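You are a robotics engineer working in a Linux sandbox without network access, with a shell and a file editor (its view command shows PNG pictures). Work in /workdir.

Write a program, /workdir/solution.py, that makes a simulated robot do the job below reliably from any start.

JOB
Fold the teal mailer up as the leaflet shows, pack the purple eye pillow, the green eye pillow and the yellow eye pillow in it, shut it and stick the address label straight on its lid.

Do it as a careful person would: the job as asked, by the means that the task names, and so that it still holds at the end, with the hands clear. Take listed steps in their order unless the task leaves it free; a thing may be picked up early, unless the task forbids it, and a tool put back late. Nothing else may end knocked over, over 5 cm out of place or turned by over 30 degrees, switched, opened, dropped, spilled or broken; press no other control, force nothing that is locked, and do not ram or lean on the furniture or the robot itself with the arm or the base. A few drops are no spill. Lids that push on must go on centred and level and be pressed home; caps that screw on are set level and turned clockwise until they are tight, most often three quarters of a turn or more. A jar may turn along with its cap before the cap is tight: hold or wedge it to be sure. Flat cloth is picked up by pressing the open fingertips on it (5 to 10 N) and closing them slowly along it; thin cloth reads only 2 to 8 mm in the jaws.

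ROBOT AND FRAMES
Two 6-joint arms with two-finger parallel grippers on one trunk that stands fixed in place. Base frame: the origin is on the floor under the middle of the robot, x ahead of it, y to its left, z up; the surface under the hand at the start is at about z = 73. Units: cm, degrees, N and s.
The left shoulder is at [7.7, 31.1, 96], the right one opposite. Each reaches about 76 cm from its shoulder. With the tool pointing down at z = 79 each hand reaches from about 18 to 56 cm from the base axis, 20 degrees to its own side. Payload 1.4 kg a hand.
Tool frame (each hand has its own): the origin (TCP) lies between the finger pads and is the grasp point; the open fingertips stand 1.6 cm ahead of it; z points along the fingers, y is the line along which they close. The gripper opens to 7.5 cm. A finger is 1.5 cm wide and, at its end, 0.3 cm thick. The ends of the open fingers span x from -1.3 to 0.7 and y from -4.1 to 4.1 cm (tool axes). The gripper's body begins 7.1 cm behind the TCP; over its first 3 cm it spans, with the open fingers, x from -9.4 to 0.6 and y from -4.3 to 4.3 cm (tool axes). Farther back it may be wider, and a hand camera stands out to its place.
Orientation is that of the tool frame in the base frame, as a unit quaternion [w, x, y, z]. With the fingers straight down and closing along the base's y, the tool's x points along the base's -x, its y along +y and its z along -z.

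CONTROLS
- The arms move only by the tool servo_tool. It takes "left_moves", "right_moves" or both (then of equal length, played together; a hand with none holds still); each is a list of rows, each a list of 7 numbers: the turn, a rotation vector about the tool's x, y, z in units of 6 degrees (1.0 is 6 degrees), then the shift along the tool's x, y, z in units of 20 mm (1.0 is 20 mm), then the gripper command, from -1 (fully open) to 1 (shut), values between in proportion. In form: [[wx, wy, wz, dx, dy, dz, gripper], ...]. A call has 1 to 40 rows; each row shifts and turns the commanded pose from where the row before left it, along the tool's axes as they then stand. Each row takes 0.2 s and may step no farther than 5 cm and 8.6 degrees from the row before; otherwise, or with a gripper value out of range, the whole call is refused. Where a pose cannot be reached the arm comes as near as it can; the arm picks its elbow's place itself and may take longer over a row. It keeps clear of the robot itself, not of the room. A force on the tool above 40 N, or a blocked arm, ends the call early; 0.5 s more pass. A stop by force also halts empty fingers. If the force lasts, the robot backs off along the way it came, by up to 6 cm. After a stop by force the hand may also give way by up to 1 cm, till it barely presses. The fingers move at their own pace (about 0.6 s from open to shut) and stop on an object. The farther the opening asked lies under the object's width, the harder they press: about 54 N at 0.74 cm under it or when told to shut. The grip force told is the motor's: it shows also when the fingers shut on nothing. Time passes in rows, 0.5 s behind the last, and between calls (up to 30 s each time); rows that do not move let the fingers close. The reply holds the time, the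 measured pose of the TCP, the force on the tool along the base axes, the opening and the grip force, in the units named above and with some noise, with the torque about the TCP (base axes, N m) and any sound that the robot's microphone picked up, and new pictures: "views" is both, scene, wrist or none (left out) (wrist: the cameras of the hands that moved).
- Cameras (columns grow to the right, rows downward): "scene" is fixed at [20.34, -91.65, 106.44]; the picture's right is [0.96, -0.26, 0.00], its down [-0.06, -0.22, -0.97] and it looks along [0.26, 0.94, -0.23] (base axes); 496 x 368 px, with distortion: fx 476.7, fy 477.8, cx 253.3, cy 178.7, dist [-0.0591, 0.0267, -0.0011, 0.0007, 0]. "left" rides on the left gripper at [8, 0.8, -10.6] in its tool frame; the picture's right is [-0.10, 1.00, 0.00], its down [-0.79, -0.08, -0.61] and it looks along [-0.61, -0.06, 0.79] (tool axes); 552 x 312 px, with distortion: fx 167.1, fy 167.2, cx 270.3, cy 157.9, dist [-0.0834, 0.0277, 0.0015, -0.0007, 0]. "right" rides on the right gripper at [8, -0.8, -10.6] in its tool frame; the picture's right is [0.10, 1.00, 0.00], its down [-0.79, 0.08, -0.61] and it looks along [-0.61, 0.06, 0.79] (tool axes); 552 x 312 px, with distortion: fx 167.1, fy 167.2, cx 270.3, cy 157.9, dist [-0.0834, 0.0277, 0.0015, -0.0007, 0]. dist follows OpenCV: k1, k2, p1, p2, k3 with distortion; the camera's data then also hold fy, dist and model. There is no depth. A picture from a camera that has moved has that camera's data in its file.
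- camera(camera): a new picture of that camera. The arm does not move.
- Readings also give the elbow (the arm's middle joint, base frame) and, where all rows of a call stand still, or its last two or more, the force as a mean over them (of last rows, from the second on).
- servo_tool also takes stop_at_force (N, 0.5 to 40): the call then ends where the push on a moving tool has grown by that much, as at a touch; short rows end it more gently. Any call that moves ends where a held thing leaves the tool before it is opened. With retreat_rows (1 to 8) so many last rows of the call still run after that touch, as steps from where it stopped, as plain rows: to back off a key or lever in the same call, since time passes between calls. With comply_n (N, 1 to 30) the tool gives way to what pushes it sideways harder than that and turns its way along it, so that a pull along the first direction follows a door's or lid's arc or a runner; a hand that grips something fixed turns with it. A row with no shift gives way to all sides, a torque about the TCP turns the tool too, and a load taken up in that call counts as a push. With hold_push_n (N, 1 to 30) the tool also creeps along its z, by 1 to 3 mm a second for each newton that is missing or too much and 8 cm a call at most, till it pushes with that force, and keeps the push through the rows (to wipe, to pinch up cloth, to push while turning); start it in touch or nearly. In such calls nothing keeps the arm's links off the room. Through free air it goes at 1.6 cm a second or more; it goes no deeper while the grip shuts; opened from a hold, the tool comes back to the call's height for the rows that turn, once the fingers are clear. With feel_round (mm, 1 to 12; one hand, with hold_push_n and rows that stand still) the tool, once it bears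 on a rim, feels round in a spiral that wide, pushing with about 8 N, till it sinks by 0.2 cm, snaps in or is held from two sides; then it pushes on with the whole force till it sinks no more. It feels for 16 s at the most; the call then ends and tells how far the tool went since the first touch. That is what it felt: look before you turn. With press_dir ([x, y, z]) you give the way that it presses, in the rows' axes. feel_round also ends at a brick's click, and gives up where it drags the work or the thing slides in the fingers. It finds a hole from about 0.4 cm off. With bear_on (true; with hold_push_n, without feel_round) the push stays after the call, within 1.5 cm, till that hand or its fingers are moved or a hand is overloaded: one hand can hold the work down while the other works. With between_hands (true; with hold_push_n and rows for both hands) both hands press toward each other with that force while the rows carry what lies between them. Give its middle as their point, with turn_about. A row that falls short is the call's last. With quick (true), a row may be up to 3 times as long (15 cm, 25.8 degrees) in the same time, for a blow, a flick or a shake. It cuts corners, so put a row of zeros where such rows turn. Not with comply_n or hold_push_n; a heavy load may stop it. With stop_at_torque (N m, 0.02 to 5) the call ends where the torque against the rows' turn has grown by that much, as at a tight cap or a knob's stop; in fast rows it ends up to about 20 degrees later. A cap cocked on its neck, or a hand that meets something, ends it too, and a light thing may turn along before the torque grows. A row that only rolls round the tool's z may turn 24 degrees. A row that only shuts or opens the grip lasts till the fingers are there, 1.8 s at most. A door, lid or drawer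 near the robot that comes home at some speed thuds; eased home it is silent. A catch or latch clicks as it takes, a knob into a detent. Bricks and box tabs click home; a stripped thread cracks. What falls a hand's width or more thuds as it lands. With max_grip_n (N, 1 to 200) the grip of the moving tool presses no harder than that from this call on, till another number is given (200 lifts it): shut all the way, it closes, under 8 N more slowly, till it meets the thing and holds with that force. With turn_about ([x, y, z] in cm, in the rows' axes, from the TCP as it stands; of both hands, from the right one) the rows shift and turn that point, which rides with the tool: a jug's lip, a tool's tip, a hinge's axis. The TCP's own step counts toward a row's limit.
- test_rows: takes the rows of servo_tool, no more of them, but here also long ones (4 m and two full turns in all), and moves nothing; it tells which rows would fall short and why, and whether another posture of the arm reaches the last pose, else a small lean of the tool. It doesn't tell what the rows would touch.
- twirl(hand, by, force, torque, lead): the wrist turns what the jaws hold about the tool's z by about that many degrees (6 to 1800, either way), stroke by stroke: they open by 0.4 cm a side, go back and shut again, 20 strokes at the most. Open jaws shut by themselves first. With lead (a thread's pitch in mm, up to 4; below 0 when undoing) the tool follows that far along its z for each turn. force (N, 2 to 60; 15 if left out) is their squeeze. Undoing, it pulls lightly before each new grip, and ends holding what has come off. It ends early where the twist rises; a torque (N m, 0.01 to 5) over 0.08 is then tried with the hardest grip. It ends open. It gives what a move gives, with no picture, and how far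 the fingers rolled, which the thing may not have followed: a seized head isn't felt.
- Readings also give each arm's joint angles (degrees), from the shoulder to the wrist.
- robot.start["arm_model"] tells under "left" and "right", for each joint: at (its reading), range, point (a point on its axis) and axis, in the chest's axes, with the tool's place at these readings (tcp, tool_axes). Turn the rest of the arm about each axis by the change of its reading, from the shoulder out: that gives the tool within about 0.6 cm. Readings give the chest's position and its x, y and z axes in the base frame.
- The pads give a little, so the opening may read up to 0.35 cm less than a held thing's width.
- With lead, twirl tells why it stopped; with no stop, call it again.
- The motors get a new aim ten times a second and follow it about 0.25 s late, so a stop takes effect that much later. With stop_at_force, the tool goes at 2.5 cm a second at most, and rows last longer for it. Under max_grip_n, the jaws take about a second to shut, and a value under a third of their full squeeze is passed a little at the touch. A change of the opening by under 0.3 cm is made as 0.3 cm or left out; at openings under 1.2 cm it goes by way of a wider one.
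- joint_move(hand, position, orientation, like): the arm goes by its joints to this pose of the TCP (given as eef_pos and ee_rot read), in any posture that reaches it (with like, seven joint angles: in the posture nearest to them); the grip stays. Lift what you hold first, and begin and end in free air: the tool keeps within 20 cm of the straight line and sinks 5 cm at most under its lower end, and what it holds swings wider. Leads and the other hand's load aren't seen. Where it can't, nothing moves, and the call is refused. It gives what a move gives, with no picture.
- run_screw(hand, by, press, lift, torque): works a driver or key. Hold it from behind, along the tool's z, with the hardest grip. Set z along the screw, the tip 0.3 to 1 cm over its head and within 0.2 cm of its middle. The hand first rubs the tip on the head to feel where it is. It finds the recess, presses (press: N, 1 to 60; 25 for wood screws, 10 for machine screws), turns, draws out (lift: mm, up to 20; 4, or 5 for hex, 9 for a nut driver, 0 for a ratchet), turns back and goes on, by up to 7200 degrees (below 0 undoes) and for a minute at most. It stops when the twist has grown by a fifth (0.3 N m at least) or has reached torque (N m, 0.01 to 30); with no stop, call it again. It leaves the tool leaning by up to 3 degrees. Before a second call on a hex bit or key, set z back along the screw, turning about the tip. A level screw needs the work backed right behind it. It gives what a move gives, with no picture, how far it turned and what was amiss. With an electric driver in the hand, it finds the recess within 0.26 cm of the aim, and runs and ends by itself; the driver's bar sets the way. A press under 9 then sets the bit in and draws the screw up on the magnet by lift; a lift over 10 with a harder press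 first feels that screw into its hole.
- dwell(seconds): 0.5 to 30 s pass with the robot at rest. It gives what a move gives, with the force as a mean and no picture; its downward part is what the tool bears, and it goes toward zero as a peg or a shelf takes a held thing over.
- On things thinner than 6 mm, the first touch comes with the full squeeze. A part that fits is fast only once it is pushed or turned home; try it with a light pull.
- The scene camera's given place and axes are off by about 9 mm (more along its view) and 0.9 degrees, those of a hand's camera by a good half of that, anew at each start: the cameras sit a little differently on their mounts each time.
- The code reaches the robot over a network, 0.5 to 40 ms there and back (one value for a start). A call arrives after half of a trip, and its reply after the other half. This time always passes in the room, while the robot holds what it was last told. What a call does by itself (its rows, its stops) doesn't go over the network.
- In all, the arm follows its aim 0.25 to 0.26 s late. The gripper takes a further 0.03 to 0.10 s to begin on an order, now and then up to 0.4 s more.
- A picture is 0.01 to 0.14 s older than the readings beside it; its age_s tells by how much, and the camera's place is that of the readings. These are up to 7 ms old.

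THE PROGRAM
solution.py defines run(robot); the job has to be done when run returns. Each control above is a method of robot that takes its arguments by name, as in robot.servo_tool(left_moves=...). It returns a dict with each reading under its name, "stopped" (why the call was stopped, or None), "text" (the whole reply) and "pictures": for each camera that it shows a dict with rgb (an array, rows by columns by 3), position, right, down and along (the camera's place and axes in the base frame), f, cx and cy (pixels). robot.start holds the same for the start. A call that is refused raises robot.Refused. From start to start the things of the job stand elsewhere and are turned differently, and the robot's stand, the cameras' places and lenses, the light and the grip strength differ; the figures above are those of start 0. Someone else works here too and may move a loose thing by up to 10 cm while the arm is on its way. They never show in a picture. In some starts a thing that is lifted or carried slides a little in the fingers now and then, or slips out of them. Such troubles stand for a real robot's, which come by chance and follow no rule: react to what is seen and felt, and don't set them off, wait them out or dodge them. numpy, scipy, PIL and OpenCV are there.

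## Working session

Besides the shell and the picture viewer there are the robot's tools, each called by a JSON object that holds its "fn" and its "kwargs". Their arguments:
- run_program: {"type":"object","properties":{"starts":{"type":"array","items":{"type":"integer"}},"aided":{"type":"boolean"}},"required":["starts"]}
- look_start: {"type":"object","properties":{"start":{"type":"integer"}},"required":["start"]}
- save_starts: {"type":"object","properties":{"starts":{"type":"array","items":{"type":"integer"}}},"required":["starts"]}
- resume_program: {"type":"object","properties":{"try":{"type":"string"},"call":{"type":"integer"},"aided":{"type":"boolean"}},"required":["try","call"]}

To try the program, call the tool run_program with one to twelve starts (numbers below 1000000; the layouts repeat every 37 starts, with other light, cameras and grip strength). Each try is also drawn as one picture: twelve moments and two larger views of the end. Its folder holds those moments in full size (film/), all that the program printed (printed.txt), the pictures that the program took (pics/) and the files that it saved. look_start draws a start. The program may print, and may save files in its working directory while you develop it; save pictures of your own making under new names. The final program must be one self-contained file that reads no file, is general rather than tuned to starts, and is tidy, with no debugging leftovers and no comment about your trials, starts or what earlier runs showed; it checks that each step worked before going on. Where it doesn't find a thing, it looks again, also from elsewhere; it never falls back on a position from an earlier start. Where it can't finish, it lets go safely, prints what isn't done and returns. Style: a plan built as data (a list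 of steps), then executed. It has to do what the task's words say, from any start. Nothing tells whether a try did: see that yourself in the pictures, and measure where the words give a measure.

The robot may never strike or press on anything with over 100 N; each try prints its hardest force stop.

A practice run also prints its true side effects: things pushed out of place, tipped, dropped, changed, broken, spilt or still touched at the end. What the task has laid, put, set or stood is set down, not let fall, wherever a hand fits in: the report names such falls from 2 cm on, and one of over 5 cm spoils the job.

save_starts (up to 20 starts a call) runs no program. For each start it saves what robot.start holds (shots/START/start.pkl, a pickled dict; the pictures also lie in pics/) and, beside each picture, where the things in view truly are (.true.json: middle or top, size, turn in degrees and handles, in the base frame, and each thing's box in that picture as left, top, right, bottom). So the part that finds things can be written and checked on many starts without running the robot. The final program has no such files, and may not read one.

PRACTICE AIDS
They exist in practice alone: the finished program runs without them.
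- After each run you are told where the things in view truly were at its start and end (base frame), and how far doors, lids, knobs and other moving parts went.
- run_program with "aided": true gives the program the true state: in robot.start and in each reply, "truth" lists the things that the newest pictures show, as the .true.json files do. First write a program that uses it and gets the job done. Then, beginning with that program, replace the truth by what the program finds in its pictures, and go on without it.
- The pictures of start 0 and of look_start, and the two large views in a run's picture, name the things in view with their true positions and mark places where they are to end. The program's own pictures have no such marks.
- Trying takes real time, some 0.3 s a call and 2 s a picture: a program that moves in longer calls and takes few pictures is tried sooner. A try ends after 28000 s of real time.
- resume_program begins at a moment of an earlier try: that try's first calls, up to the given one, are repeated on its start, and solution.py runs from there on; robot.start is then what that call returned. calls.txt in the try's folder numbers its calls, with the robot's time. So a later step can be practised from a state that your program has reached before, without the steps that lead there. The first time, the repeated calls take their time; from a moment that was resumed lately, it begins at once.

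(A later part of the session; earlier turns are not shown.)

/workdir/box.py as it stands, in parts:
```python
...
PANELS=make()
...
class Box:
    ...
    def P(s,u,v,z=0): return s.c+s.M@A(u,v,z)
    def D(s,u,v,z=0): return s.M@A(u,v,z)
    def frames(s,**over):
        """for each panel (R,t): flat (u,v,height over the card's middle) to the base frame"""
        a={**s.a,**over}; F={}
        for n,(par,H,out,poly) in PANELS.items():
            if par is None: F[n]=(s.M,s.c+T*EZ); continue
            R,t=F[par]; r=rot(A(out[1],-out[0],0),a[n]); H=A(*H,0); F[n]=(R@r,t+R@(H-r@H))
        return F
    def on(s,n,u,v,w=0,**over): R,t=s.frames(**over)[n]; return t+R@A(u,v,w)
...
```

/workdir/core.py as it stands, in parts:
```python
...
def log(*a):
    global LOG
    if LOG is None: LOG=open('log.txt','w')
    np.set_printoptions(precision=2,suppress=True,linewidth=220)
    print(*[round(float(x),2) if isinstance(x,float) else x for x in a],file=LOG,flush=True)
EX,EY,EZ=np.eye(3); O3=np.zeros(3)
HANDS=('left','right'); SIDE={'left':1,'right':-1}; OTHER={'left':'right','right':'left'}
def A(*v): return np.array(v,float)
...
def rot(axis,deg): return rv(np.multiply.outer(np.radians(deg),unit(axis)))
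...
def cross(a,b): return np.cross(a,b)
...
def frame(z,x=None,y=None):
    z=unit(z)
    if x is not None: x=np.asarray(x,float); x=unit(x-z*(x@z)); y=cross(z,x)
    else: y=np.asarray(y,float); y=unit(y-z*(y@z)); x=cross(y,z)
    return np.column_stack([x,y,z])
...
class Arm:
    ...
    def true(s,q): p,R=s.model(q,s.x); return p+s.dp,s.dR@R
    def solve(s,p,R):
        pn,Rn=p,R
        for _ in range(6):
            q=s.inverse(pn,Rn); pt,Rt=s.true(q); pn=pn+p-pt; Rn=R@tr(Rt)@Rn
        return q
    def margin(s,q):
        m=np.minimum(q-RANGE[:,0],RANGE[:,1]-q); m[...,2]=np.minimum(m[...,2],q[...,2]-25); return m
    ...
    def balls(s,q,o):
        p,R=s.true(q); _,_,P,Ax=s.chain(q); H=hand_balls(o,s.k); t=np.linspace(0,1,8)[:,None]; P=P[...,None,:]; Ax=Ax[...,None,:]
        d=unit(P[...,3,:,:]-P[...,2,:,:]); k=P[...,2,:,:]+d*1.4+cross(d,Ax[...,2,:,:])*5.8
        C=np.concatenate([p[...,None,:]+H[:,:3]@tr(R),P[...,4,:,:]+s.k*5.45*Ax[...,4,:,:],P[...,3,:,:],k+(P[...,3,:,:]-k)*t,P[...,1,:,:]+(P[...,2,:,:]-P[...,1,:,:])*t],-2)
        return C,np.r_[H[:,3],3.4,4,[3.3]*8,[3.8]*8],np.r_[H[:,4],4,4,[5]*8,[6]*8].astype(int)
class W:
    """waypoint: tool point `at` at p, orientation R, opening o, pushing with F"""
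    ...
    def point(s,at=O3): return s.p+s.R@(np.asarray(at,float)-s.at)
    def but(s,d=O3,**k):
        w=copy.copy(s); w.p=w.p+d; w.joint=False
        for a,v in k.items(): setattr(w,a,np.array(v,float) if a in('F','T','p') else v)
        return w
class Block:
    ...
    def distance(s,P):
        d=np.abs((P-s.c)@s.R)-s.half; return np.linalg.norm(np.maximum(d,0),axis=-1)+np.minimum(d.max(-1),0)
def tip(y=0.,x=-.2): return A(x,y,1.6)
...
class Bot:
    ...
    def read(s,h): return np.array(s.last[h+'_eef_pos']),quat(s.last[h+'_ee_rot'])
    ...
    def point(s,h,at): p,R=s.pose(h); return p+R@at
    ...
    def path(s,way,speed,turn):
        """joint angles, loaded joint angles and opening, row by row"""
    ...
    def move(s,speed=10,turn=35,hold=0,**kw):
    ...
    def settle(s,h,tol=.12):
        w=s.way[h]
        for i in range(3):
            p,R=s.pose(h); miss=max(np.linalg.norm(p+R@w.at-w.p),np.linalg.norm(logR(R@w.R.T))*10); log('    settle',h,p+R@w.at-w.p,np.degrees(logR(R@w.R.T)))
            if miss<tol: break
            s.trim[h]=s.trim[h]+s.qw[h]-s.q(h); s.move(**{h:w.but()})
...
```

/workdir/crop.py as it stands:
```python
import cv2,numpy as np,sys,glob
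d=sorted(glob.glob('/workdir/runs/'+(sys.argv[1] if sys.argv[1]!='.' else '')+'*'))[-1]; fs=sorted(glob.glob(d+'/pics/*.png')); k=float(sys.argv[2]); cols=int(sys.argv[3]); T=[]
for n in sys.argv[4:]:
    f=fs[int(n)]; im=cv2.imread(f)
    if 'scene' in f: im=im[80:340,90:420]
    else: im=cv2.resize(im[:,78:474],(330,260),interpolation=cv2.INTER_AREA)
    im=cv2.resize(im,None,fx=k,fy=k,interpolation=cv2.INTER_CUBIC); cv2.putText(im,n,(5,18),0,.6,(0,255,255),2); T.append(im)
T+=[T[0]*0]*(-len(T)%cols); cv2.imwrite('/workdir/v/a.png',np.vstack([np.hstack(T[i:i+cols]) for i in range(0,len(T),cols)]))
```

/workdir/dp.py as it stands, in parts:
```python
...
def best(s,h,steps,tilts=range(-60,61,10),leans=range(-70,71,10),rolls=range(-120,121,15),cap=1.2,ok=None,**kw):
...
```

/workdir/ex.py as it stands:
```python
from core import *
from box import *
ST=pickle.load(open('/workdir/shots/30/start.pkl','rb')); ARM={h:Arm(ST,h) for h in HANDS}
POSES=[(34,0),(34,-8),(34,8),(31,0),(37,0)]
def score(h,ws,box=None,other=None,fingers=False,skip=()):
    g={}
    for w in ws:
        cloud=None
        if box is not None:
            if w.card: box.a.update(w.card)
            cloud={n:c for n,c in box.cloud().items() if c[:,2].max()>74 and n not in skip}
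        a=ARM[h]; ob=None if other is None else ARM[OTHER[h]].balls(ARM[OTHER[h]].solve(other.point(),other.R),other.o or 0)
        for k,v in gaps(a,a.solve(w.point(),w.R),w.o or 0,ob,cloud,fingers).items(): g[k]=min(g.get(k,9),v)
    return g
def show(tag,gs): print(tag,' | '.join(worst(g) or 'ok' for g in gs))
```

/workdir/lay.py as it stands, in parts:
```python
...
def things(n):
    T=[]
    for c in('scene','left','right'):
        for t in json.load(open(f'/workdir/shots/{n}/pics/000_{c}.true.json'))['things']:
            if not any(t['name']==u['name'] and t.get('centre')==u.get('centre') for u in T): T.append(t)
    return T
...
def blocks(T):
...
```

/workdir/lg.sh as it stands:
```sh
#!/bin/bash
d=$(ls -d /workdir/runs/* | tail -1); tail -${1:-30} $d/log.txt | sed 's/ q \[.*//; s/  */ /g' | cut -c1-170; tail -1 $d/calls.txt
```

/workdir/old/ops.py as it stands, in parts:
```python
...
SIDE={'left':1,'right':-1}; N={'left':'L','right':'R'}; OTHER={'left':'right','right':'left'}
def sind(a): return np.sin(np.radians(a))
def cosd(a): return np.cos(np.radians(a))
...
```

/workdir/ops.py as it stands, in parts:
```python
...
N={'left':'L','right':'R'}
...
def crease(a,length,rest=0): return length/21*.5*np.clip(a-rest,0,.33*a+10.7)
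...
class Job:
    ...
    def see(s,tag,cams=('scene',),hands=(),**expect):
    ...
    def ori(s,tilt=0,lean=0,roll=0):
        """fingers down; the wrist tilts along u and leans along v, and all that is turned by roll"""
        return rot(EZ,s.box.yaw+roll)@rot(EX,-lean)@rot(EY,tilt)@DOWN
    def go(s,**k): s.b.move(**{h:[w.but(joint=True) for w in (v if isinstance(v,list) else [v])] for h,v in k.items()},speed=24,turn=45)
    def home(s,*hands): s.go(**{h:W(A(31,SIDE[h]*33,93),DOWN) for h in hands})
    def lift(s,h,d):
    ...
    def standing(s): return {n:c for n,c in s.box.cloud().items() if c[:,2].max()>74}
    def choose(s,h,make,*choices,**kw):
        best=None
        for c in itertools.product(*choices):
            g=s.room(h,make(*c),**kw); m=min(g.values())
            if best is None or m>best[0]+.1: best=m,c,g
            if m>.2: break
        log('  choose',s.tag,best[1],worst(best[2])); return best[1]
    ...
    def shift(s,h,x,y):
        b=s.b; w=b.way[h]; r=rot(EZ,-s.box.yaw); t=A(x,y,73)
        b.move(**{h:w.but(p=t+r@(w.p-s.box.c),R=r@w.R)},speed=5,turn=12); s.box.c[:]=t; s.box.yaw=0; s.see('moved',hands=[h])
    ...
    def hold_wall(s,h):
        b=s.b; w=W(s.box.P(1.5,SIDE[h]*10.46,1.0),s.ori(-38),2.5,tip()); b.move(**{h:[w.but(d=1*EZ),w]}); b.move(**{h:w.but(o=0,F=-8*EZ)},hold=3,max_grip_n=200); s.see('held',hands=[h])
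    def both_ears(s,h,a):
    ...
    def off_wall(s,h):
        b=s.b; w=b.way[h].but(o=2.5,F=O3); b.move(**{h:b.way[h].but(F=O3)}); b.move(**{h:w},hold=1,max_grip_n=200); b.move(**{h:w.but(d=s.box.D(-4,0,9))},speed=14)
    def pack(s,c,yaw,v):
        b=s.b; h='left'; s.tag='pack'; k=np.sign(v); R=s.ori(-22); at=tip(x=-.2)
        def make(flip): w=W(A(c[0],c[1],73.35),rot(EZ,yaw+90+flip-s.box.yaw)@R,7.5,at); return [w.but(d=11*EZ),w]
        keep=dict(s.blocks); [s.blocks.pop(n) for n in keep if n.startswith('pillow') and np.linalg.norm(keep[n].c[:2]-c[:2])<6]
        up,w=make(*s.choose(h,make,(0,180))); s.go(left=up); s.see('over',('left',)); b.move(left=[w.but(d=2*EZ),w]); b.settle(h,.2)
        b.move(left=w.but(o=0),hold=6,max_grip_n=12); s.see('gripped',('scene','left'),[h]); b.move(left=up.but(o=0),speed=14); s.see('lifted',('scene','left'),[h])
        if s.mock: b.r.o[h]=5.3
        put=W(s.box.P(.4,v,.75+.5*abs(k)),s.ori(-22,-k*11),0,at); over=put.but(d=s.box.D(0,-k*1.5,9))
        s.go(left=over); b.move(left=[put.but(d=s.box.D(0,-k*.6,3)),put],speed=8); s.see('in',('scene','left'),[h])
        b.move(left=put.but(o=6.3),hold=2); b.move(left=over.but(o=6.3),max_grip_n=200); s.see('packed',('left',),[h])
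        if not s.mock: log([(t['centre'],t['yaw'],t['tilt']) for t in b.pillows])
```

```bash
cd /workdir; python3 - <<'E'
s=open('ops.py').read()
i=s.index('    def pack(')
s=s[:i]+'''    def pack(s,c,yaw,v):
        b=s.b; h='left'; s.tag='pack'; k=np.sign(v); at=tip(x=-.2)
        def make(lean,twist,tilt,flip): w=W(A(c[0],c[1],73.35+3*abs(sind(lean))),rot(EZ,yaw+90+flip+twist-s.box.yaw)@s.ori(tilt,lean),7.5,at); return [w,w.but(d=4*EZ)]
        keep=dict(s.blocks); [s.blocks.pop(n) for n in keep if n.startswith('pillow') and np.linalg.norm(keep[n].c[:2]-c[:2])<6]
        ch=s.choose(h,make,(0,8,-8),(0,15,-15),(-24,-35),(0,180)); w,_=make(*ch); up=w.but(d=8*EZ); via=W(s.box.P(-3,17,12),s.ori(-24),None,at)
        s.go(left=[via,up]); s.see('over',('left',)); b.move(left=[w.but(d=2*EZ),w]); b.settle(h,.2)
        b.move(left=w.but(o=0),hold=6,max_grip_n=12); s.see('gripped',('scene','left'),[h]); b.move(left=up.but(o=0),speed=14); s.see('lifted',('scene','left'),[h])
        if s.mock: b.r.o[h]=5.3
        put=W(s.box.P(.4,v,.75+.5*abs(k)),s.ori(ch[2],-k*11),0,at); over=put.but(d=s.box.D(-1.5,-k*1.5,9))
        s.go(left=[via,over]); b.move(left=[put.but(d=s.box.D(0,-k*1,6.5)),put.but(d=s.box.D(0,-k*.6,3)),put],speed=8); s.see('in',('scene','left'),[h])
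        b.move(left=put.but(o=6.3),hold=2); b.move(left=over.but(o=6.3),max_grip_n=200); s.see('packed',('left',),[h])
        if not s.mock: log([(t['centre'],t['yaw'],t['tilt']) for t in b.pillows])
'''
open('ops.py','w').write(s)
E
python3 mock.py 30 066 322; grep choose /tmp/mock/log.txt
```

```text
pack left [61. 23. 81.] {} wingL:camera=-1.0
lifted left [39. 15. 85.] {} wingL:camera=-0.9
dry run: 34 calls 59 s
  choose pack (0, 0, -24, 180) 
  choose pack (0, 0, -24, 0) 
  choose pack (0, -15, -24, 180) 
```

{"fn": "resume_program", "kwargs": {"try": "066_start30", "call": 322, "aided": true}}

```text
start 30: the program ran to its end; ended at 487 s after 58 calls; force stops 0; side effects: none; picture: runs/067_start30/film.png
truly, at the start (base frame, cm): teal mailer middle [36.7, -0.6, 73.1], turned -88.0 degrees; eye pillow middle [27.8, 32.5, 73.9], turned 168.0 degrees; teal mailer inside top [37.1, -0.6, 73.3], turned -88.0 degrees; eye pillow middle [40.8, 34.3, 73.9], turned -74.0 degrees; eye pillow middle [60.6, 27.5, 73.9], turned 162.0 degrees; address label middle [46.6, -32.0, 80.5], turned -115.0 degrees; foam insert middle [36.7, 53.5, 75.3], turned -89.0 degrees; teal mailer front wall middle [26.8, -1.0, 73.1], turned to 0.0 degrees (shut 90.0, open 0.0); teal mailer right front ear middle [27.5, -14.5, 73.1], turned to -0.0 degrees (shut 90.0, open 0.0); gift tray middle [36.7, 72.0, 75.1], turned -90.0 degrees; teal mailer right outer wall middle [37.3, -14.7, 73.1], turned to 0.0 degrees (shut 90.0, open 0.0); teal mailer left front ear middle [26.3, 12.4, 73.1], turned to -0.0 degrees (shut 90.0, open 0.0); teal mailer right wall top middle [37.4, -18.3, 73.1], turned to 0.0 degrees (shut 90.0, open 0.0); teal mailer left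 outer wall middle [36.1, 13.5, 73.1], turned to 0.0 degrees (shut 90.0, open 0.0); teal mailer back wall middle [46.6, -0.2, 73.1], turned to -0.0 degrees (shut 90.0, open 0.0); teal mailer right inner wall middle [37.6, -21.8, 73.1], turned to 0.0 degrees (shut 90.0, open 0.0)
truly, at the end (base frame, cm): teal mailer middle [45.5, 0.8, 73.1], turned -115.0 degrees; eye pillow middle [43.1, -5.3, 74.2], turned 68.0 degrees; teal mailer inside top [45.9, 0.6, 73.3], turned -115.0 degrees; eye pillow middle [48.4, 6.5, 74.2], turned -115.0 degrees; eye pillow middle [45.3, 0.9, 74.2], turned 76.0 degrees; address label middle [46.6, -32.0, 80.5], turned -115.0 degrees; teal mailer front wall middle [39.4, 3.6, 76.4], turned to 89.1 degrees (shut 90.0, open 0.0); teal mailer lid middle [51.9, -2.1, 86.1], turned to -1.4 degrees (shut 90.0, open 0.0); teal mailer left wall top middle [49.9, 10.4, 79.6], turned to 90.7 degrees (shut 90.0, open 0.0); teal mailer right wall top middle [41.2, -8.8, 79.7], turned to 87.1 degrees (shut 90.0, open 0.0); teal mailer back wall middle [51.6, -2.0, 76.4], turned to 89.0 degrees (shut 90.0, open 0.0); teal mailer left inner wall middle [49.8, 10.0, 76.4], turned to 88.7 degrees (shut 90.0, open 0.0); teal mailer right inner wall middle [41.3, -8.4, 76.5], turned to 92.3 degrees (shut 90.0, open 0.0); teal mailer left front ear middle [46.6, 11.9, 76.3], turned to 89.6 degrees (shut 90.0, open 0.0); teal mailer left outer wall middle [50.1, 10.7, 76.4], turned to 89.6 degrees (shut 90.0, open 0.0); teal mailer right outer wall middle [41.0, -9.1, 76.4], turned to 89.6 degrees (shut 90.0, open 0.0)
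truly, parts that move: teal mailer front wall turns from 90 (shut) to 0 (open) degrees: 0 at the start, 0 to 89.1 on the way, 89.1 at the end; teal mailer right front ear turns from 90 (shut) to 0 (open) degrees: -0 at the start, -0 to 89.8 on the way, 89.6 at the end; teal mailer right outer wall turns from 90 (shut) to 0 (open) degrees: 0 at the start, 0 to 90.2 on the way, 89.6 at the end; teal mailer left front ear turns from 90 (shut) to 0 (open) degrees: -0 at the start, -0 to 90.4 on the way, 89.6 at the end; teal mailer right wall top turns from 90 (shut) to 0 (open) degrees: 0 at the start, 0 to 88.4 on the way, 87.1 at the end; teal mailer left outer wall turns from 90 (shut) to 0 (open) degrees: 0 at the start, 0 to 90.4 on the way, 89.6 at the end; teal mailer back wall turns from 90 (shut) to 0 (open) degrees: -0 at the start, -0 to 89 on the way, 89 at the end; teal mailer right inner wall turns from 90 (shut) to 0 (open) degrees: 0 at the start, 0 to 92.3 on the way, 92.3 at the end
```

```bash
cd /workdir; ./lg.sh 70 | grep -v settle | cut -c1-75 | grep -v "left err" ; grep "left err" runs/067*/log.txt | sed 's/ q \[.*//; s/  */ /g'; ls runs/067*/pics/*.png | wc -l; python3 crop.py . 1.1 4 2 3 4 7 8 9 -3 -1
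```

```text
resumed True
[start] t=423.7 n=1 [41.1, -1.6, 73.1] -92.0 0 bw=88 fw=88 lfe=90 liw=89 ll
[free] t=432.5 n=2 [40.7, -1.5, 73.1] -90.0 0 bw=89 fw=89 lfe=90 liw=89 llw
 choose pack (0, 0, -24, 180) 
[over] t=437.4 n=3 [40.7, -1.5, 73.1] -90.0 0 liw=89 llwg=8 low=90 lwt=91 r
[gripped] t=442.1 n=5 [40.7, -1.5, 73.1] -90.0 0 liw=89 llwg=8 low=90 lwt=9
[lifted] t=443.5 n=7 [40.7, -1.5, 73.1] -90.0 0 liw=89 llwg=8 low=90 lwt=91
[in] t=450.6 n=9 [40.7, -1.5, 73.1] -90.0 0 bw=89 fw=89 liw=89 llwg=8 low=9
[packed] t=453.4 n=10 [40.7, -1.5, 73.1] -90.0 0 bw=89 fw=89 lwt=91 rfe=90 
[([40.9, -7.4, 74.2], 90.0, 0), ([40.8, 34.3, 73.9], -74.0, 0), ([61.1, 22.
 choose pack (0, 0, -24, 0) 
[over] t=456.0 n=11 [40.7, -1.5, 73.1] -90.0 0 liw=89 llwg=8 low=90 lwt=91 
[gripped] t=460.6 n=13 [40.7, -1.5, 73.1] -90.0 0 liw=89 llwg=8 low=90 lwt=
[lifted] t=461.8 n=15 [40.7, -1.5, 73.1] -90.0 0 liw=89 llwg=8 low=90 lwt=9
[in] t=466.1 n=17 [40.7, -1.5, 73.1] -90.0 0 bw=89 fw=89 liw=89 llwg=8 low=
[packed] t=468.9 n=18 [40.7, -1.4, 73.1] -90.0 0 bw=89 fw=89 liw=89 llwg=8 
[([40.9, -7.4, 74.2], 89.0, 0), ([40.9, 4.9, 74.2], -92.0, 0), ([61.1, 22.6
 choose pack (0, -15, -24, 180) 
[over] t=472.6 n=19 [45.5, 0.8, 73.1] -115.0 0 bw=89 fw=89 liw=89 llwg=8 lo
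[gripped] t=478.0 n=21 [45.5, 0.8, 73.1] -115.0 0 bw=89 fw=89 lfe=90 liw=89
[lifted] t=479.2 n=23 [45.5, 0.8, 73.1] -115.0 0 bw=89 fw=89 lfe=90 liw=89 
[in] t=484.7 n=25 [45.5, 0.8, 73.1] -115.0 0 bw=89 fw=89 lfe=90 liw=89 llwg
[packed] t=487.4 n=26 [45.5, 0.8, 73.1] -115.0 0 bw=89 fw=89 lfe=90 liw=89 
[([43.1, -5.3, 74.2], 68.0, 0), ([48.4, 6.5, 74.2], -115.0, 0), ([45.3, 0.9
380 487.4 s camera
 left err [-0.08 0.06 -0.02] [ 0.1 0.3 -0. ] push [ 0.4 0.6 -2.7] o 5.11 11.1
 left err [-0.03 0.06 -0.07] [0.1 0.3 0.1] push [-0.6 -0.3 3.5] o 5.11 10.8
 left err [-0.22 0.2 -0.21] [0.5 0.2 0. ] push [ 0.6 -0.8 -0.8] o 5.11 11.0
 left err [-0.1 -0.02 -0.25] [ 0.4 0.3 -0.1] push [-0.7 0.7 2.1] o 6.3 0.1
 left err [ 0.02 0.14 -0.01] [ 0.5 -0.2 -0.2] push [ 0.5 -0.1 -1.8] o 5.11 11.0
 left err [-0.08 0.04 -0.27] [-0.1 0.3 -0.2] push [-1.5 -0.3 4.1] o 5.11 10.6
 left err [-0.22 0.05 -0.2 ] [ 0.3 0.5 -0.2] push [ 0.6 0.2 -0.9] o 5.11 10.6
 left err [-0.14 -0.04 -0.19] [-0. 0.1 -0.2] push [-0.4 0.1 2.1] o 6.3 0.2
 left err [-0.06 0.04 -0.12] [ 0.3 0.2 -0.1] push [ 0.2 0.1 -1.2] o 5.61 7.6
 left err [-0.07 0.14 -0.12] [0.3 0.3 0.1] push [-0.2 0. 0.3] o 5.61 7.3
 left err [-0.21 0.09 -0.24] [ 0.2 0.3 -0.1] push [ 0.3 -0.1 -0.7] o 5.61 7.1
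 left err [-0.11 -0.07 -0.17] [-0. 0.2 -0.4] push [-0.7 0.3 1.9] o 6.33 0.0
27
```

View /workdir/v/a.png

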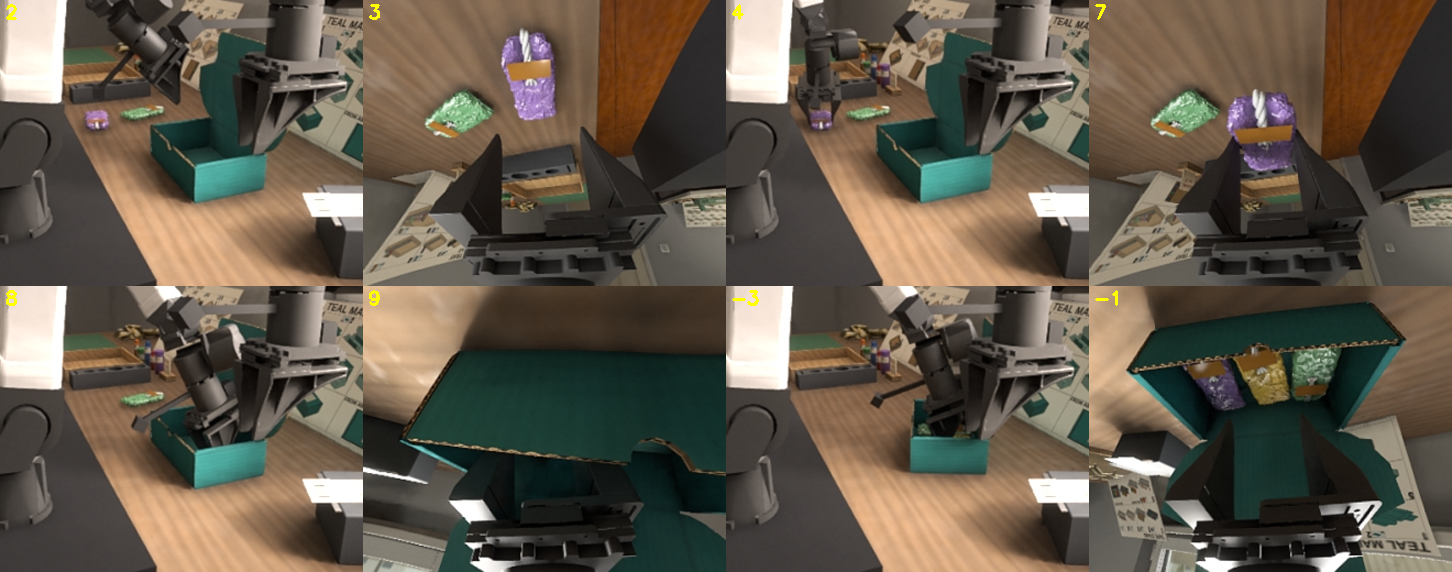

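```bash
cd /workdir; grep -n "468\.\|469\." runs/067_start30/calls.txt; python3 - <<'E'
s=open('ops.py').read()
old=s[s.index("    def go(s,**k)"):s.index("    def home(")]
new='''    def route(s,h,q1,o):
        """joint angles that lead round the card, the things on the table and the other arm"""
        b=s.b; arm=b.arm[h]; g=OTHER[h]; q0=b.qw[h]; other=arm_balls=b.arm[g].balls(b.qw[g],b.way[g].o); card=s.standing(); tree=cKDTree(np.vstack(list(card.values()))) if card else None
        def room(Q):
            C,r,n=arm.balls(Q,o); D=[C[...,2]-r-74.,np.hypot(np.maximum(C[...,0]-16.5,0),np.maximum(C[...,2]-83.4,0))-r-1.5+9*(n>4),(np.linalg.norm(C[:,:,None]-other[0],axis=-1)-other[1]).min(-1)-r-1.5]
            D+=[k.distance(C)-r for k in s.blocks.values()]+([tree.query(C)[0]-r] if tree else []); return np.min(D,0).min(-1)
        ends=room(np.array([q0,q1])); tcp=arm.true(np.array([q0,q1]))[0]
        def short(*qs):
            Q=np.vstack([np.linspace(a,c,int(np.abs(c-a).max()/3)+2) for a,c in zip(qs,qs[1:])]); d=np.linalg.norm(arm.true(Q)[0][:,None]-tcp,axis=-1)
            return (np.minimum((ends-.3+.2*d).min(1),2.5)-room(Q)).max()
        rng=np.random.default_rng(0); best=short(q0,q1),[]
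        for i in range(160):
            if best[0]<=0: break
            via=[]
            for t in([rng.uniform(.2,.8)] if i%2 else(.1,.9)):
                p,R=arm.true(q0+t*(q1-q0)); via.append(arm.solve(p+(A(-4,3*SIDE[h],6)+rng.normal(size=3)*5)*min(.4+i/30,1.5),R))
            if arm.margin(np.array(via)).min()>3: best=min(best,(short(q0,*via,q1),via),key=lambda e:e[0])
        if best[0]>0: log('  route short by',best[0]); s.mock and print(s.tag,'route short',best[0])
        return best[1]
    def go(s,**k):
        for h,ws in k.items():
            for w in ws if isinstance(ws,list) else [ws]:
                arm=s.b.arm[h]; via=s.route(h,arm.solve(w.point(),w.R),max(w.o or 0,s.b.way[h].o))
                s.b.move(**{h:[W(*arm.true(q),w.o,joint=True) for q in via]+[w.but(joint=True)]},speed=24,turn=45)
'''
s=s.replace(old,new).replace("s.go(left=[via,up])","s.go(left=up)").replace("s.go(left=[via,over])","s.go(left=over)")
s+='''    def grip(s,h,n,u,v,psi,o,lift=0,**card):
        """fingers from the side on both faces of a panel of the lid; lift: how far the front finger stands off"""
        k=SIDE[h]; R,t=s.box.frames(**card)[n]; return W(t+R@A(u,k*v,lift),R@frame((-sind(psi),-k*cosd(psi),0),x=-EX),o,tip(),card=card)
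    def fold_tuck(s):
        b=s.b; s.tag='tuck'; h='left'
        def at(a,o=0,v=6.8):
            w=s.grip(h,'tuck',29.6,v,20,o,tuck=a); hinge=s.box.on('lid',26.1,7); F=-7*EZ*(o==0)
            return w.but(F=F,T=cross(hinge-w.p,F)/100+s.box.D(0,-1)*crease(a,19)/100*(o==0))
        s.go(left=at(0,3,12)); b.move(left=at(0,3)); b.move(left=at(0).but(F=O3,T=O3),hold=4,max_grip_n=200); s.see('pinched',hands=[h])
        b.move(left=[at(a) for a in(0,10,20,30,45)],turn=20); s.see('45',hands=[h]); b.move(left=[at(a) for a in range(60,106,15)],turn=25); s.see('105',hands=[h])
        b.move(left=[at(a) for a in(85,70)]+[at(56).but(F=O3,T=O3)]); b.move(left=[at(56,2.5),at(56,2.5,13)]); s.see('tuck',tuck=56)
    def fold_wings(s):
        b=s.b; s.tag='wings'; at=lambda h,a,o=0,v=11.8:s.grip(h,'wing'+N[h],20.5,v,20,o,**{'wing'+N[h]:a}); both=lambda f,**k:b.move(**{h:f(h) for h in HANDS},**k); a0={h:s.box.a['wing'+N[h]] for h in HANDS}
        for h in HANDS: s.go(**{h:at(h,a0[h],3.5,17.5)})
        both(lambda h:at(h,a0[h],3.5)); both(lambda h:at(h,a0[h]),hold=4,max_grip_n=20); s.see('pinched',hands=HANDS)
        both(lambda h:[at(h,a) for a in range(15,76,15)],turn=25); s.see('75',hands=HANDS)
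        both(lambda h:[at(h,55),at(h,40)]); both(lambda h:[at(h,40,2.5),at(h,40,2.5,17)],max_grip_n=200); s.see('wings',wingL=40,wingR=40)
    def side(s,h,lid,w,v):
        """one finger behind the lid, the other w in front of it"""
        return s.grip(h,'lid',21.3,v,22,w+.8,w/2-.4,lid=lid,**{'wing'+N[h]:max(40,np.degrees(np.arctan2(w,v-9.7)))})
    def lid_grip(s,h,a,rest=0):
        w=s.grip(h,'lid',21.3,6.7,22,0,.15,lid=a); R=s.box.frames(lid=a)['lid'][0]; return w.but(F=-R[:,0]*6*cosd(a)**2+R[:,2]*crease(a,19,rest)/16)
    def lower(s):
        b=s.b; s.tag='lower'; both=lambda f,**k:b.move(**{h:f(h) for h in HANDS},**k)
        for h in HANDS: s.go(**{h:s.side(h,0,2.2,16.5)})
        both(lambda h:[s.side(h,0,w,v) for w,v in((2.2,13),(3.2,11.5),(3.6,9.7),(3.2,8),(2.4,6.7))],speed=5); s.see('swept',hands=HANDS)
        both(lambda h:s.side(h,0,1.1,6.7),hold=1); both(lambda h:s.lid_grip(h,0).but(F=O3),hold=4); s.see('flat',hands=HANDS,wingL=175,wingR=175)
        both(lambda h:[s.lid_grip(h,a) for a in(0,10,20,30,45,60)],turn=20); s.see('low',hands=HANDS)
'''
open('ops.py','w').write(s)
E
cat > solution.py <<'E'
import sys; sys.path.insert(0,'/workdir')
from ops import *
def run(robot):
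    s=Job(robot); b=s.b; s.see('start')
    s.pack(A(61.1,22.6),163,0); s.fold_tuck(); s.fold_wings(); s.lower()
E
C=$(grep "468.9" runs/067_start30/calls.txt | tail -1 | cut -d' ' -f1); time python3 mock.py 30 067 $C
```

```text
362:362 468.9 s servo_tool
363:363 469.0 s camera
45 left [44.  5. 93.] {'tuck': 90} q4=-3.8
45 left [44.  5. 92.] {'tuck': 105} q4=-10.2
105 left [44.  5. 93.] {'tuck': 85} q4=-1.3
wings right [ 48. -19.  87.] {'wingR': -5} q6=-2.1 label:camera=-0.3 feeder:camera=-0.2
wings right [ 48. -13.  87.] {'wingR': -5} feeder:camera=-0.2
wings right [ 48. -13.  87.] {'wingR': -5} feeder:camera=-0.2
pinched right [ 47. -13.  87.] {'wingR': 15} label:camera=-0.1
flat left [40.  5. 84.] {'lid': 60} q4=-1.6
flat right [40. -8. 84.] {'lid': 60} q4=-0.7
dry run: 29 calls 69 s
real	0m3.868s
user	0m3.742s
sys	0m0.210s
```

```bash
cd /workdir; cat > /tmp/t.py <<'E'
import sys; sys.path.insert(0,'/workdir')
from ex import *
from ops import *
s=Job.__new__(Job)
def mk(x,y):
    s.box=Box((x,y),0)
    for n in PANELS:
        if n[:3] not in('lid','tuc','win','bas'): s.box.a[n]=90
def g(h,n,u,v,psi,up=1,o=0,**card):
    k=SIDE[h]; R,t=s.box.frames(**card)[n]; return W(t+R@A(u,k*v,0),R@frame((-sind(psi),-k*cosd(psi),0),x=-EX*up),o,tip())
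for x,y in((41,-2),(41,3),(45,-2),(45,3)):
    mk(x,y); print('box',x,y)
    for up in(1,-1): show(f' tuck up={up}',[score('left',[g('left','tuck',29.6,6.8,psi,up,tuck=a) for a in range(0,106,15)]) for psi in(0,10,20,30)])
    for h in HANDS:
        show(' wing '+h,[score(h,[g(h,'wing'+N[h],20.5,v,psi,**{'wing'+N[h]:a}) for a,v in((0,17),(0,12),(40,17),(75,12))]) for psi in(10,20,30)])
        show(' lid '+h,[score(h,[g(h,'lid',21.3,v,psi,lid=a) for a,v in((0,16),(0,7),(30,7),(65,7),(65,13))]) for psi in(10,20,30)])
E
python3 /tmp/t.py
```

```text
box 41 -2
 tuck up=1 q4=-1.2 | q4=-6.0 | q4=-8.9 | q4=-10.9
 tuck up=-1 q6=-22.0 | q6=-6.0 q4=-0.7 | q4=-3.9 q6=-0.3 | q4=-6.6
 wing left ok | ok | ok
 lid left q4=-4.0 | q4=-3.4 | q4=-2.8
 wing right q6=-5.5 | ok | ok
 lid right q6=-3.9 q4=-2.8 | q4=-2.9 | q4=-3.1
box 41 3
 tuck up=1 q4=-1.6 q5=-1.1 | q4=-8.0 | q4=-10.7 | q4=-12.9
 tuck up=-1 q6=-22.0 q5=-1.1 | q4=-2.8 | q4=-5.5 | q4=-8.0
 wing left q6=-7.0 | ok | ok
 lid left q6=-5.6 q4=-2.1 | q4=-2.5 | q4=-3.0
 wing right ok | ok | ok
 lid right q4=-4.1 | q4=-3.3 | q4=-3.0
box 45 -2
 tuck up=1 ok | q4=-3.6 | q4=-6.3 | q4=-8.3
 tuck up=-1 q6=-22.0 | q6=-5.1 | q4=-1.6 | q4=-4.2
 wing left ok | ok | ok
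 lid left q4=-0.9 | q4=-0.2 | ok
 wing right q4=-4.9 | ok | ok
 lid right q4=-3.3 | ok | ok
box 45 3
 tuck up=1 q5=-1.2 | q4=-5.5 | q4=-7.9 | q4=-9.9
 tuck up=-1 q6=-22.0 q5=-1.2 | q4=-0.4 | q4=-3.1 | q4=-5.4
 wing left q4=-6.9 | ok | ok
 lid left q4=-5.4 q6=-1.3 | ok | ok
 wing right ok | ok | ok
 lid right q4=-1.0 | q4=-0.2 | ok
```

```bash
cd /workdir; sed -i 's/for x,y in(.*/for x,y in((48,-2),(48,3),(48,7),(51,0),(51,5)):/; s/for psi in(10,20,30)/for psi in(20,30,40)/; s/for psi in(0,10,20,30)/for psi in(0,5,10,20)/' /tmp/t.py; python3 /tmp/t.py; cat >> /tmp/t.py <<'E'
E
python3 - <<'E'
import sys; sys.path.insert(0,'/workdir')
from lay import *
for n in range(37):
    T=things(n); f=[t for t in T if t['name']=='foam insert']; l=[t for t in T if t['name']=='address label']
    print(n,f and round(f[0]['centre'][0]-16.5+50),l and (l[0]['centre'][:2],l[0]['yaw']),end=' | ')
E
```

```text
box 48 -2
 tuck up=1 ok | q4=-0.1 | q4=-1.9 | q4=-4.5
 tuck up=-1 q6=-22.0 | q6=-11.2 | q6=-4.5 | ok
 wing left ok | ok | ok
 lid left ok | ok | ok
 wing right ok | ok | ok
 lid right ok | ok | ok
box 48 3
 tuck up=1 q5=-1.2 | q4=-2.0 q5=-0.1 | q4=-3.7 | q4=-6.0
 tuck up=-1 q6=-22.0 q5=-1.2 | q5=-0.2 | ok | q4=-1.3
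 wing left q4=-1.5 | ok | ok
 lid left q4=-0.4 | ok | ok
 wing right ok | ok | ok
 lid right ok | ok | ok
box 48 7
 tuck up=1 q4=-28.9 | q4=-8.8 q5=-1.1 | q4=-6.5 | q4=-7.4
 tuck up=-1 q4=-26.3 | q4=-4.4 q5=-1.3 | q4=-1.8 | q4=-2.8
 wing left q4=-9.7 | q4=-2.3 | ok
 lid left q4=-7.4 | q4=-1.8 | ok
 wing right ok | ok | ok
 lid right ok | ok | ok
box 51 0
 tuck up=1 q5=-0.2 | ok | q4=-0.8 | q4=-3.3
 tuck up=-1 q6=-22.0 q5=-0.2 | q6=-7.3 | q6=-0.9 | ok
 wing left q3=-2.3 | ok | ok
 lid left q3=-0.3 | ok | q3=-0.4
 wing right q3=-2.0 | ok | ok
 lid right q3=-0.1 | ok | q3=-0.4
box 51 5
 tuck up=1 q4=-28.9 | q4=-2.0 q5=-0.3 | q4=-2.9 | q3=-5.1 q4=-4.8
 tuck up=-1 q4=-26.3 | q5=-0.5 | ok | q4=-0.1
 wing left q4=-7.7 q3=-2.3 | q3=-5.1 | q3=-5.1
 lid left q4=-7.1 | q3=-5.1 | q3=-5.1
 wing right ok | ok | ok
 lid right ok | ok | q3=-3.8
0 70 ([47.6, -43.8], -122.0) | 1 75 ([50.6, -32.2], -65.0) | 2 [] ([54.6, -34.3], -83.0) | 3 70 ([48.4, -39.2], -93.0) | 4 [] ([52.5, -35.7], -58.0) | 5 [] ([53.7, -32.0], -79.0) | 6 80 ([59.2, -32.6], -110.0) | 7 70 ([55.4, -29.8], -69.0) | 8 [] ([51.8, -22.1], -84.0) | 9 75 ([51.0, -43.6], -61.0) | 10 75 ([56.3, -25.7], -108.0) | 11 [] ([45.9, -37.3], -55.0) | 12 [] ([57.9, -41.7], -95.0) | 13 [] ([45.3, -45.7], -53.0) | 14 75 ([51.5, -42.4], -81.0) | 15 [] ([58.3, -25.2], -87.0) | 16 [] ([50.6, -38.9], -115.0) | 17 [] ([42.8, -38.1], -121.0) | 18 [] ([48.9, -34.4], -89.0) | 19 [] ([60.7, -35.5], -65.0) | 20 [] ([45.9, -24.7], -125.0) | 21 75 ([56.8, -26.8], -120.0) | 22 [] ([51.3, -35.5], -98.0) | 23 80 ([61.7, -40.8], -109.0) | 24 75 ([59.6, -34.3], -60.0) | 25 70 ([50.9, -35.4], -113.0) | 26 75 ([47.3, -52.5], -98.0) | 27 [] ([58.6, -29.9], -68.0) | 28 [] ([59.9, -40.5], -70.0) | 29 70 ([51.4, -34.8], -103.0) | 30 70 ([46.6, -32.0], -115.0)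 | 31 [] ([52.2, -37.8], -71.0) | 32 70 ([48.2, -31.4], -73.0) | 33 [] ([56.3, -27.4], -70.0) | 34 [] ([53.1, -39.8], -61.0) | 35 [] ([61.0, -36.5], -53.0) | 36 70 ([47.9, -40.0], -81.0) | 
```

```bash
cd /workdir; python3 - <<'E'
s=open('ops.py').read()
s=s.replace("def grip(s,h,n,u,v,psi,o,lift=0,**card)","def grip(s,h,n,u,v,psi,o,lift=0,up=1,**card)").replace("-k*cosd(psi),0),x=-EX)","-k*cosd(psi),0),x=-EX*up)")
s=s.replace("29.6,v,20,o,tuck=a)","29.3,v,15,o,up=-1,tuck=a)").replace("20.5,v,20,o,","20.3,v,28,o,").replace("21.3,v,22,","21,v,30,").replace("21.3,6.7,22,","21,6.7,30,")
s=s.replace("b.move(**{h:[w.but(d=1*EZ),w]}); b.move(**{h:w.but(o=0,F=-8*EZ)}","b.move(**{h:[w.but(d=1*EZ),w]}); b.move(**{h:w.but(o=0,F=-8*EZ)}")
s+='''    def slide(s,h,x,y):
        b=s.b; s.tag='slide'; w=W(s.box.P(0,SIDE[h]*10.46,3),s.ori(-30),2.6,tip()); s.go(**{h:w.but(d=s.box.D(-1.5,0,6))}); b.move(**{h:w}); b.move(**{h:w.but(o=0)},hold=3,max_grip_n=200)
        s.shift(h,x,y); s.off_wall(h)
'''
open('ops.py','w').write(s)
E
sed -i "s/s.fold_tuck();/s.slide('right',48,0); s.fold_tuck();/" solution.py; python3 mock.py 30 067 363
```

```text
slide right [ 39. -12.  82.] {} arm:wrist=-5.7
slide right [ 41. -12.  76.] {} arm:wrist=-4.9
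slide right [ 41. -12.  76.] {} arm:wrist=-2.7
slide right [ 48. -10.  76.] {} arm:wrist=-3.8 tuck:wrist=-2.4 lid:plate=-1.9 wingR:plate=-1.8
moved right [ 48. -10.  76.] {} arm:wrist=-2.9
moved right [ 44. -10.  85.] {} arm:wrist=-4.2
tuck left [37.  4. 85.] {} arm:wrist=-2.3
tuck left [55.  7. 96.] {'tuck': 0} q6=-0.0
45 left [52.  7. 92.] {'tuck': 105} q4=-0.5
wings right [ 56. -17.  87.] {'wingR': -5} q4=-5.6
dry run: 36 calls 80 s
```

```bash
cd /workdir; sed -i "s/s.slide('right'/s.home('left'); s.slide('right'/" solution.py; sed -i "s/a0={h:s.box.a\['wing'+N\[h\]\] for/a0={h:max(3,s.box.a['wing'+N[h]]) for/; s/20.3,v,28,o,/20.3,v,32,o,/" ops.py; python3 mock.py 30 067 363
```

```text
slide right [ 48. -10.  76.] {} tuck:wrist=-2.4 lid:plate=-1.9 wingR:plate=-1.8
tuck left [55.  7. 96.] {'tuck': 0} q6=-0.0
45 left [52.  7. 92.] {'tuck': 105} q4=-0.5
dry run: 37 calls 80 s
```

{"fn": "resume_program", "kwargs": {"try": "067_start30", "call": 363, "aided": true}}

```text
start 30: the program crashed; ended at 514 s after 32 calls; force stops 0; side effects: order box flap is still touched; order box left dust is still touched; picture: runs/068_start30/film.png
truly, at the start (base frame, cm): teal mailer middle [36.7, -0.6, 73.1], turned -88.0 degrees; eye pillow middle [27.8, 32.5, 73.9], turned 168.0 degrees; teal mailer inside top [37.1, -0.6, 73.3], turned -88.0 degrees; eye pillow middle [40.8, 34.3, 73.9], turned -74.0 degrees; eye pillow middle [60.6, 27.5, 73.9], turned 162.0 degrees; address label middle [46.6, -32.0, 80.5], turned -115.0 degrees; foam insert middle [36.7, 53.5, 75.3], turned -89.0 degrees; teal mailer front wall middle [26.8, -1.0, 73.1], turned to 0.0 degrees (shut 90.0, open 0.0); teal mailer right front ear middle [27.5, -14.5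, 73.1], turned to -0.0 degrees (shut 90.0, open 0.0); gift tray middle [36.7, 72.0, 75.1], turned -90.0 degrees; teal mailer right outer wall middle [37.3, -14.7, 73.1], turned to 0.0 degrees (shut 90.0, open 0.0); teal mailer left front ear middle [26.3, 12.4, 73.1], turned to -0.0 degrees (shut 90.0, open 0.0); teal mailer right wall top middle [37.4, -18.3, 73.1], turned to 0.0 degrees (shut 90.0, open 0.0); teal mailer left outer wall middle [36.1, 13.5, 73.1], turned to 0.0 degrees (shut 90.0, open 0.0); teal mailer back wall middle [46.6, -0.2, 73.1], turned to -0.0 degrees (shut 90.0, open 0.0); teal mailer right inner wall middle [37.6, -21.8, 73.1], turned to 0.0 degrees (shut 90.0, open 0.0)
truly, at the end (base frame, cm): teal mailer middle [47.9, 0.2, 73.4], turned -90.0 degrees; eye pillow middle [48.2, -6.2, 74.5], turned 91.0 degrees; teal mailer inside top [48.3, 0.2, 73.6], turned -90.0 degrees; eye pillow middle [48.2, 6.8, 74.4], turned -92.0 degrees; eye pillow middle [47.6, 0.4, 74.5], turned 100.0 degrees; address label middle [46.6, -32.0, 80.5], turned -115.0 degrees; teal mailer right wall top middle [48.0, -10.2, 80.1], turned to 85.4 degrees (shut 90.0, open 0.0); teal mailer tuck flap middle [52.5, 0.4, 94.9], turned to 38.7 degrees (shut 90.0, open 0.0); teal mailer right front ear middle [44.2, -10.2, 76.8], turned to 89.6 degrees (shut 90.0, open 0.0); teal mailer left lid wing middle [55.0, 12.4, 86.3], turned to -7.6 degrees (shut 90.0, open 0.0); teal mailer right inner wall middle [47.9, -9.9, 76.9], turned to 93.9 degrees (shut 90.0, open 0.0); teal mailer right outer wall middle [47.9, -10.6, 76.8], turned to 89.6 degrees (shut 90.0, open 0.0); teal mailer right lid wing middle [54.8, -11.8, 86.5], turned to -5.1 degrees (shut 90.0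, open 0.0); teal mailer lid middle [54.6, 0.3, 86.2], turned to 4.2 degrees (shut 90.0, open 0.0); teal mailer front wall middle [41.3, 0.3, 76.9], turned to 89.2 degrees (shut 90.0, open 0.0); teal mailer left wall top middle [48.1, 10.8, 79.8], turned to 90.6 degrees (shut 90.0, open 0.0)
truly, parts that move: teal mailer front wall turns from 90 (shut) to 0 (open) degrees: 0 at the start, 0 to 89.2 on the way, 89.2 at the end; teal mailer right front ear turns from 90 (shut) to 0 (open) degrees: -0 at the start, -0 to 89.8 on the way, 89.6 at the end; teal mailer right outer wall turns from 90 (shut) to 0 (open) degrees: 0 at the start, 0 to 90.2 on the way, 89.6 at the end; teal mailer left front ear turns from 90 (shut) to 0 (open) degrees: -0 at the start, -0 to 89.6 on the way, 89.6 at the end; teal mailer right wall top turns from 90 (shut) to 0 (open) degrees: 0 at the start, 0 to 88.4 on the way, 85.4 at the end; teal mailer left outer wall turns from 90 (shut) to 0 (open) degrees: 0 at the start, 0 to 89.6 on the way, 89.6 at the end; teal mailer back wall turns from 90 (shut) to 0 (open) degrees: -0 at the start, -0 to 89.1 on the way, 89.1 at the end; teal mailer right inner wall turns from 90 (shut) to 0 (open) degrees: 0 at the start, 0 to 93.9 on the way, 93.9 at the end
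Traceback (most recent call last):
  File "solution.py", line 5, in run
    s.pack(A(61.1,22.6),163,0); s.home('left'); s.slide('right',48,0); s.fold_tuck(); s.fold_wings(); s.lower()
                                                                       ~~~~~~~~~~~^^
  File "/workdir/ops.py", line 255, in fold_tuck
    b.move(left=[at(a) for a in(0,10,20,30,45)],turn=20); s.see('45',hands=[h]); b.move(left=[at(a) for a in range(60,106,15)],turn=25); s.see('105',hands=[h])
                                                                                 ~~~~~~^^^^^^^^^^^^^^^^^^^^^^^^^^^^^^^^^^^^^^^^^^^^^^^^
  File "/workdir/core.py", line 176, in move
    path,cur,q=s.path(way,speed,turn); goals={h:list(zip(*s.arm[h].chain(np.array(path[h][1]))[:2],path[h][2])) for h in way}
               ~~~~~~^^^^^^^^^^^^^^^^
  File "/workdir/core.py", line 157, in path
    if not s.mock and arm.margin(Q).min()<0: log('   UNREACHABLE',h,i,b.p,Q[arm.margin(Q).min(1).argmin()]); raise RuntimeError('unreachable')
                                                                                                             ^^^^^^^^^^^^^^^^^^^^^^^^^^^^^^^^^
RuntimeError: unreachable
```

```bash
cd /workdir; cat > lg.sh <<'E'
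#!/bin/bash
d=$(ls -d /workdir/runs/* | tail -1); tail -${1:-30} $d/log.txt | grep -v settle | sed -E "s/ q \[.*//; s/  */ /g; s/, 73.1\]/]/; ${2:+s/ ($2)=-?[0-9]+//g}" | cut -c1-170; tail -1 $d/calls.txt
E
./lg.sh 36 'bw|fw|[lr](fe|be|iw|ow|wt)'; python3 crop.py . 1.1 4 -9 -8 -7 -5 -4 -3 -2 -1
```

```text
resumed True
[start] t=469.0 n=1 [40.7, -1.4] -90.0 0 llwg=8
 choose pack (0, -15, -24, 180) 
[over] t=474.2 n=2 [40.7, -1.4] -90.0 0 llwg=8 rlwg=-5
[gripped] t=478.9 n=4 [40.7, -1.4] -90.0 0 llwg=8 rlwg=-5
 left err [ 0.04 -0.01 -0.08] [ 0.4 -0.2 -0.1] push [ 0.1 -0.1 -0.7] o 5.63 7.7
[lifted] t=480.0 n=6 [40.7, -1.4] -90.0 0 llwg=8 rlwg=-5
 left err [-0.17 0.06 -0.28] [ 0.4 0.1 -0. ] push [-0.3 -0.2 1.1] o 5.63 7.9
[in] t=486.8 n=8 [40.7, -1.4] -90.0 0 llwg=8 rlwg=-5
 left err [-0.18 0.12 -0.19] [ 0.2 0.4 -0.3] push [ 0.4 -0.2 -0.9] o 5.61 7.0
[packed] t=489.7 n=9 [40.7, -1.4] -90.0 0
 left err [-0.07 -0.02 -0.21] [-0.2 0.4 -0.2] push [-0.6 0.4 2.2] o 6.33 0.1
[([41.0, -7.8, 74.2], 92.0, 0), ([41.0, 5.1, 74.2], -92.0, 0), ([40.4, -1.3, 74.2], 101.0, 0)]
[moved] t=498.9 n=10 [47.9, 0.2, 73.2] -90.0 0 rlwg=-5
 right err [-0.37 0.07 -0.44] [0.1 1. 0.5] push [ 0.2 -0.4 0.7] o 0.85 56.1
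[pinched] t=510.9 n=11 [47.9, 0.2, 73.2] -90.0 0 llwg=8 l=-1 rlwg=-5
 left err [-0.03 -0.03 -0.4 ] [ 0. 0.4 -0.2] push [ 0.4 -0.6 0.6] o 0.21 55.8
[45] t=514.5 n=12 [47.9, 0.2, 73.4] -90.0 2 llwg=-8 l=4 rlwg=-5 tf=39
 left err [-0.35 0.14 -0.55] [0. 3. 0.1] push [ 1. -1.6 -5.8] o 0.23 56.1
 UNREACHABLE left 3 [50.87 7. 91.57] [ 5.37 54.24 109.55 -92.56 21.36 89.42]
395 514.5 s camera
```

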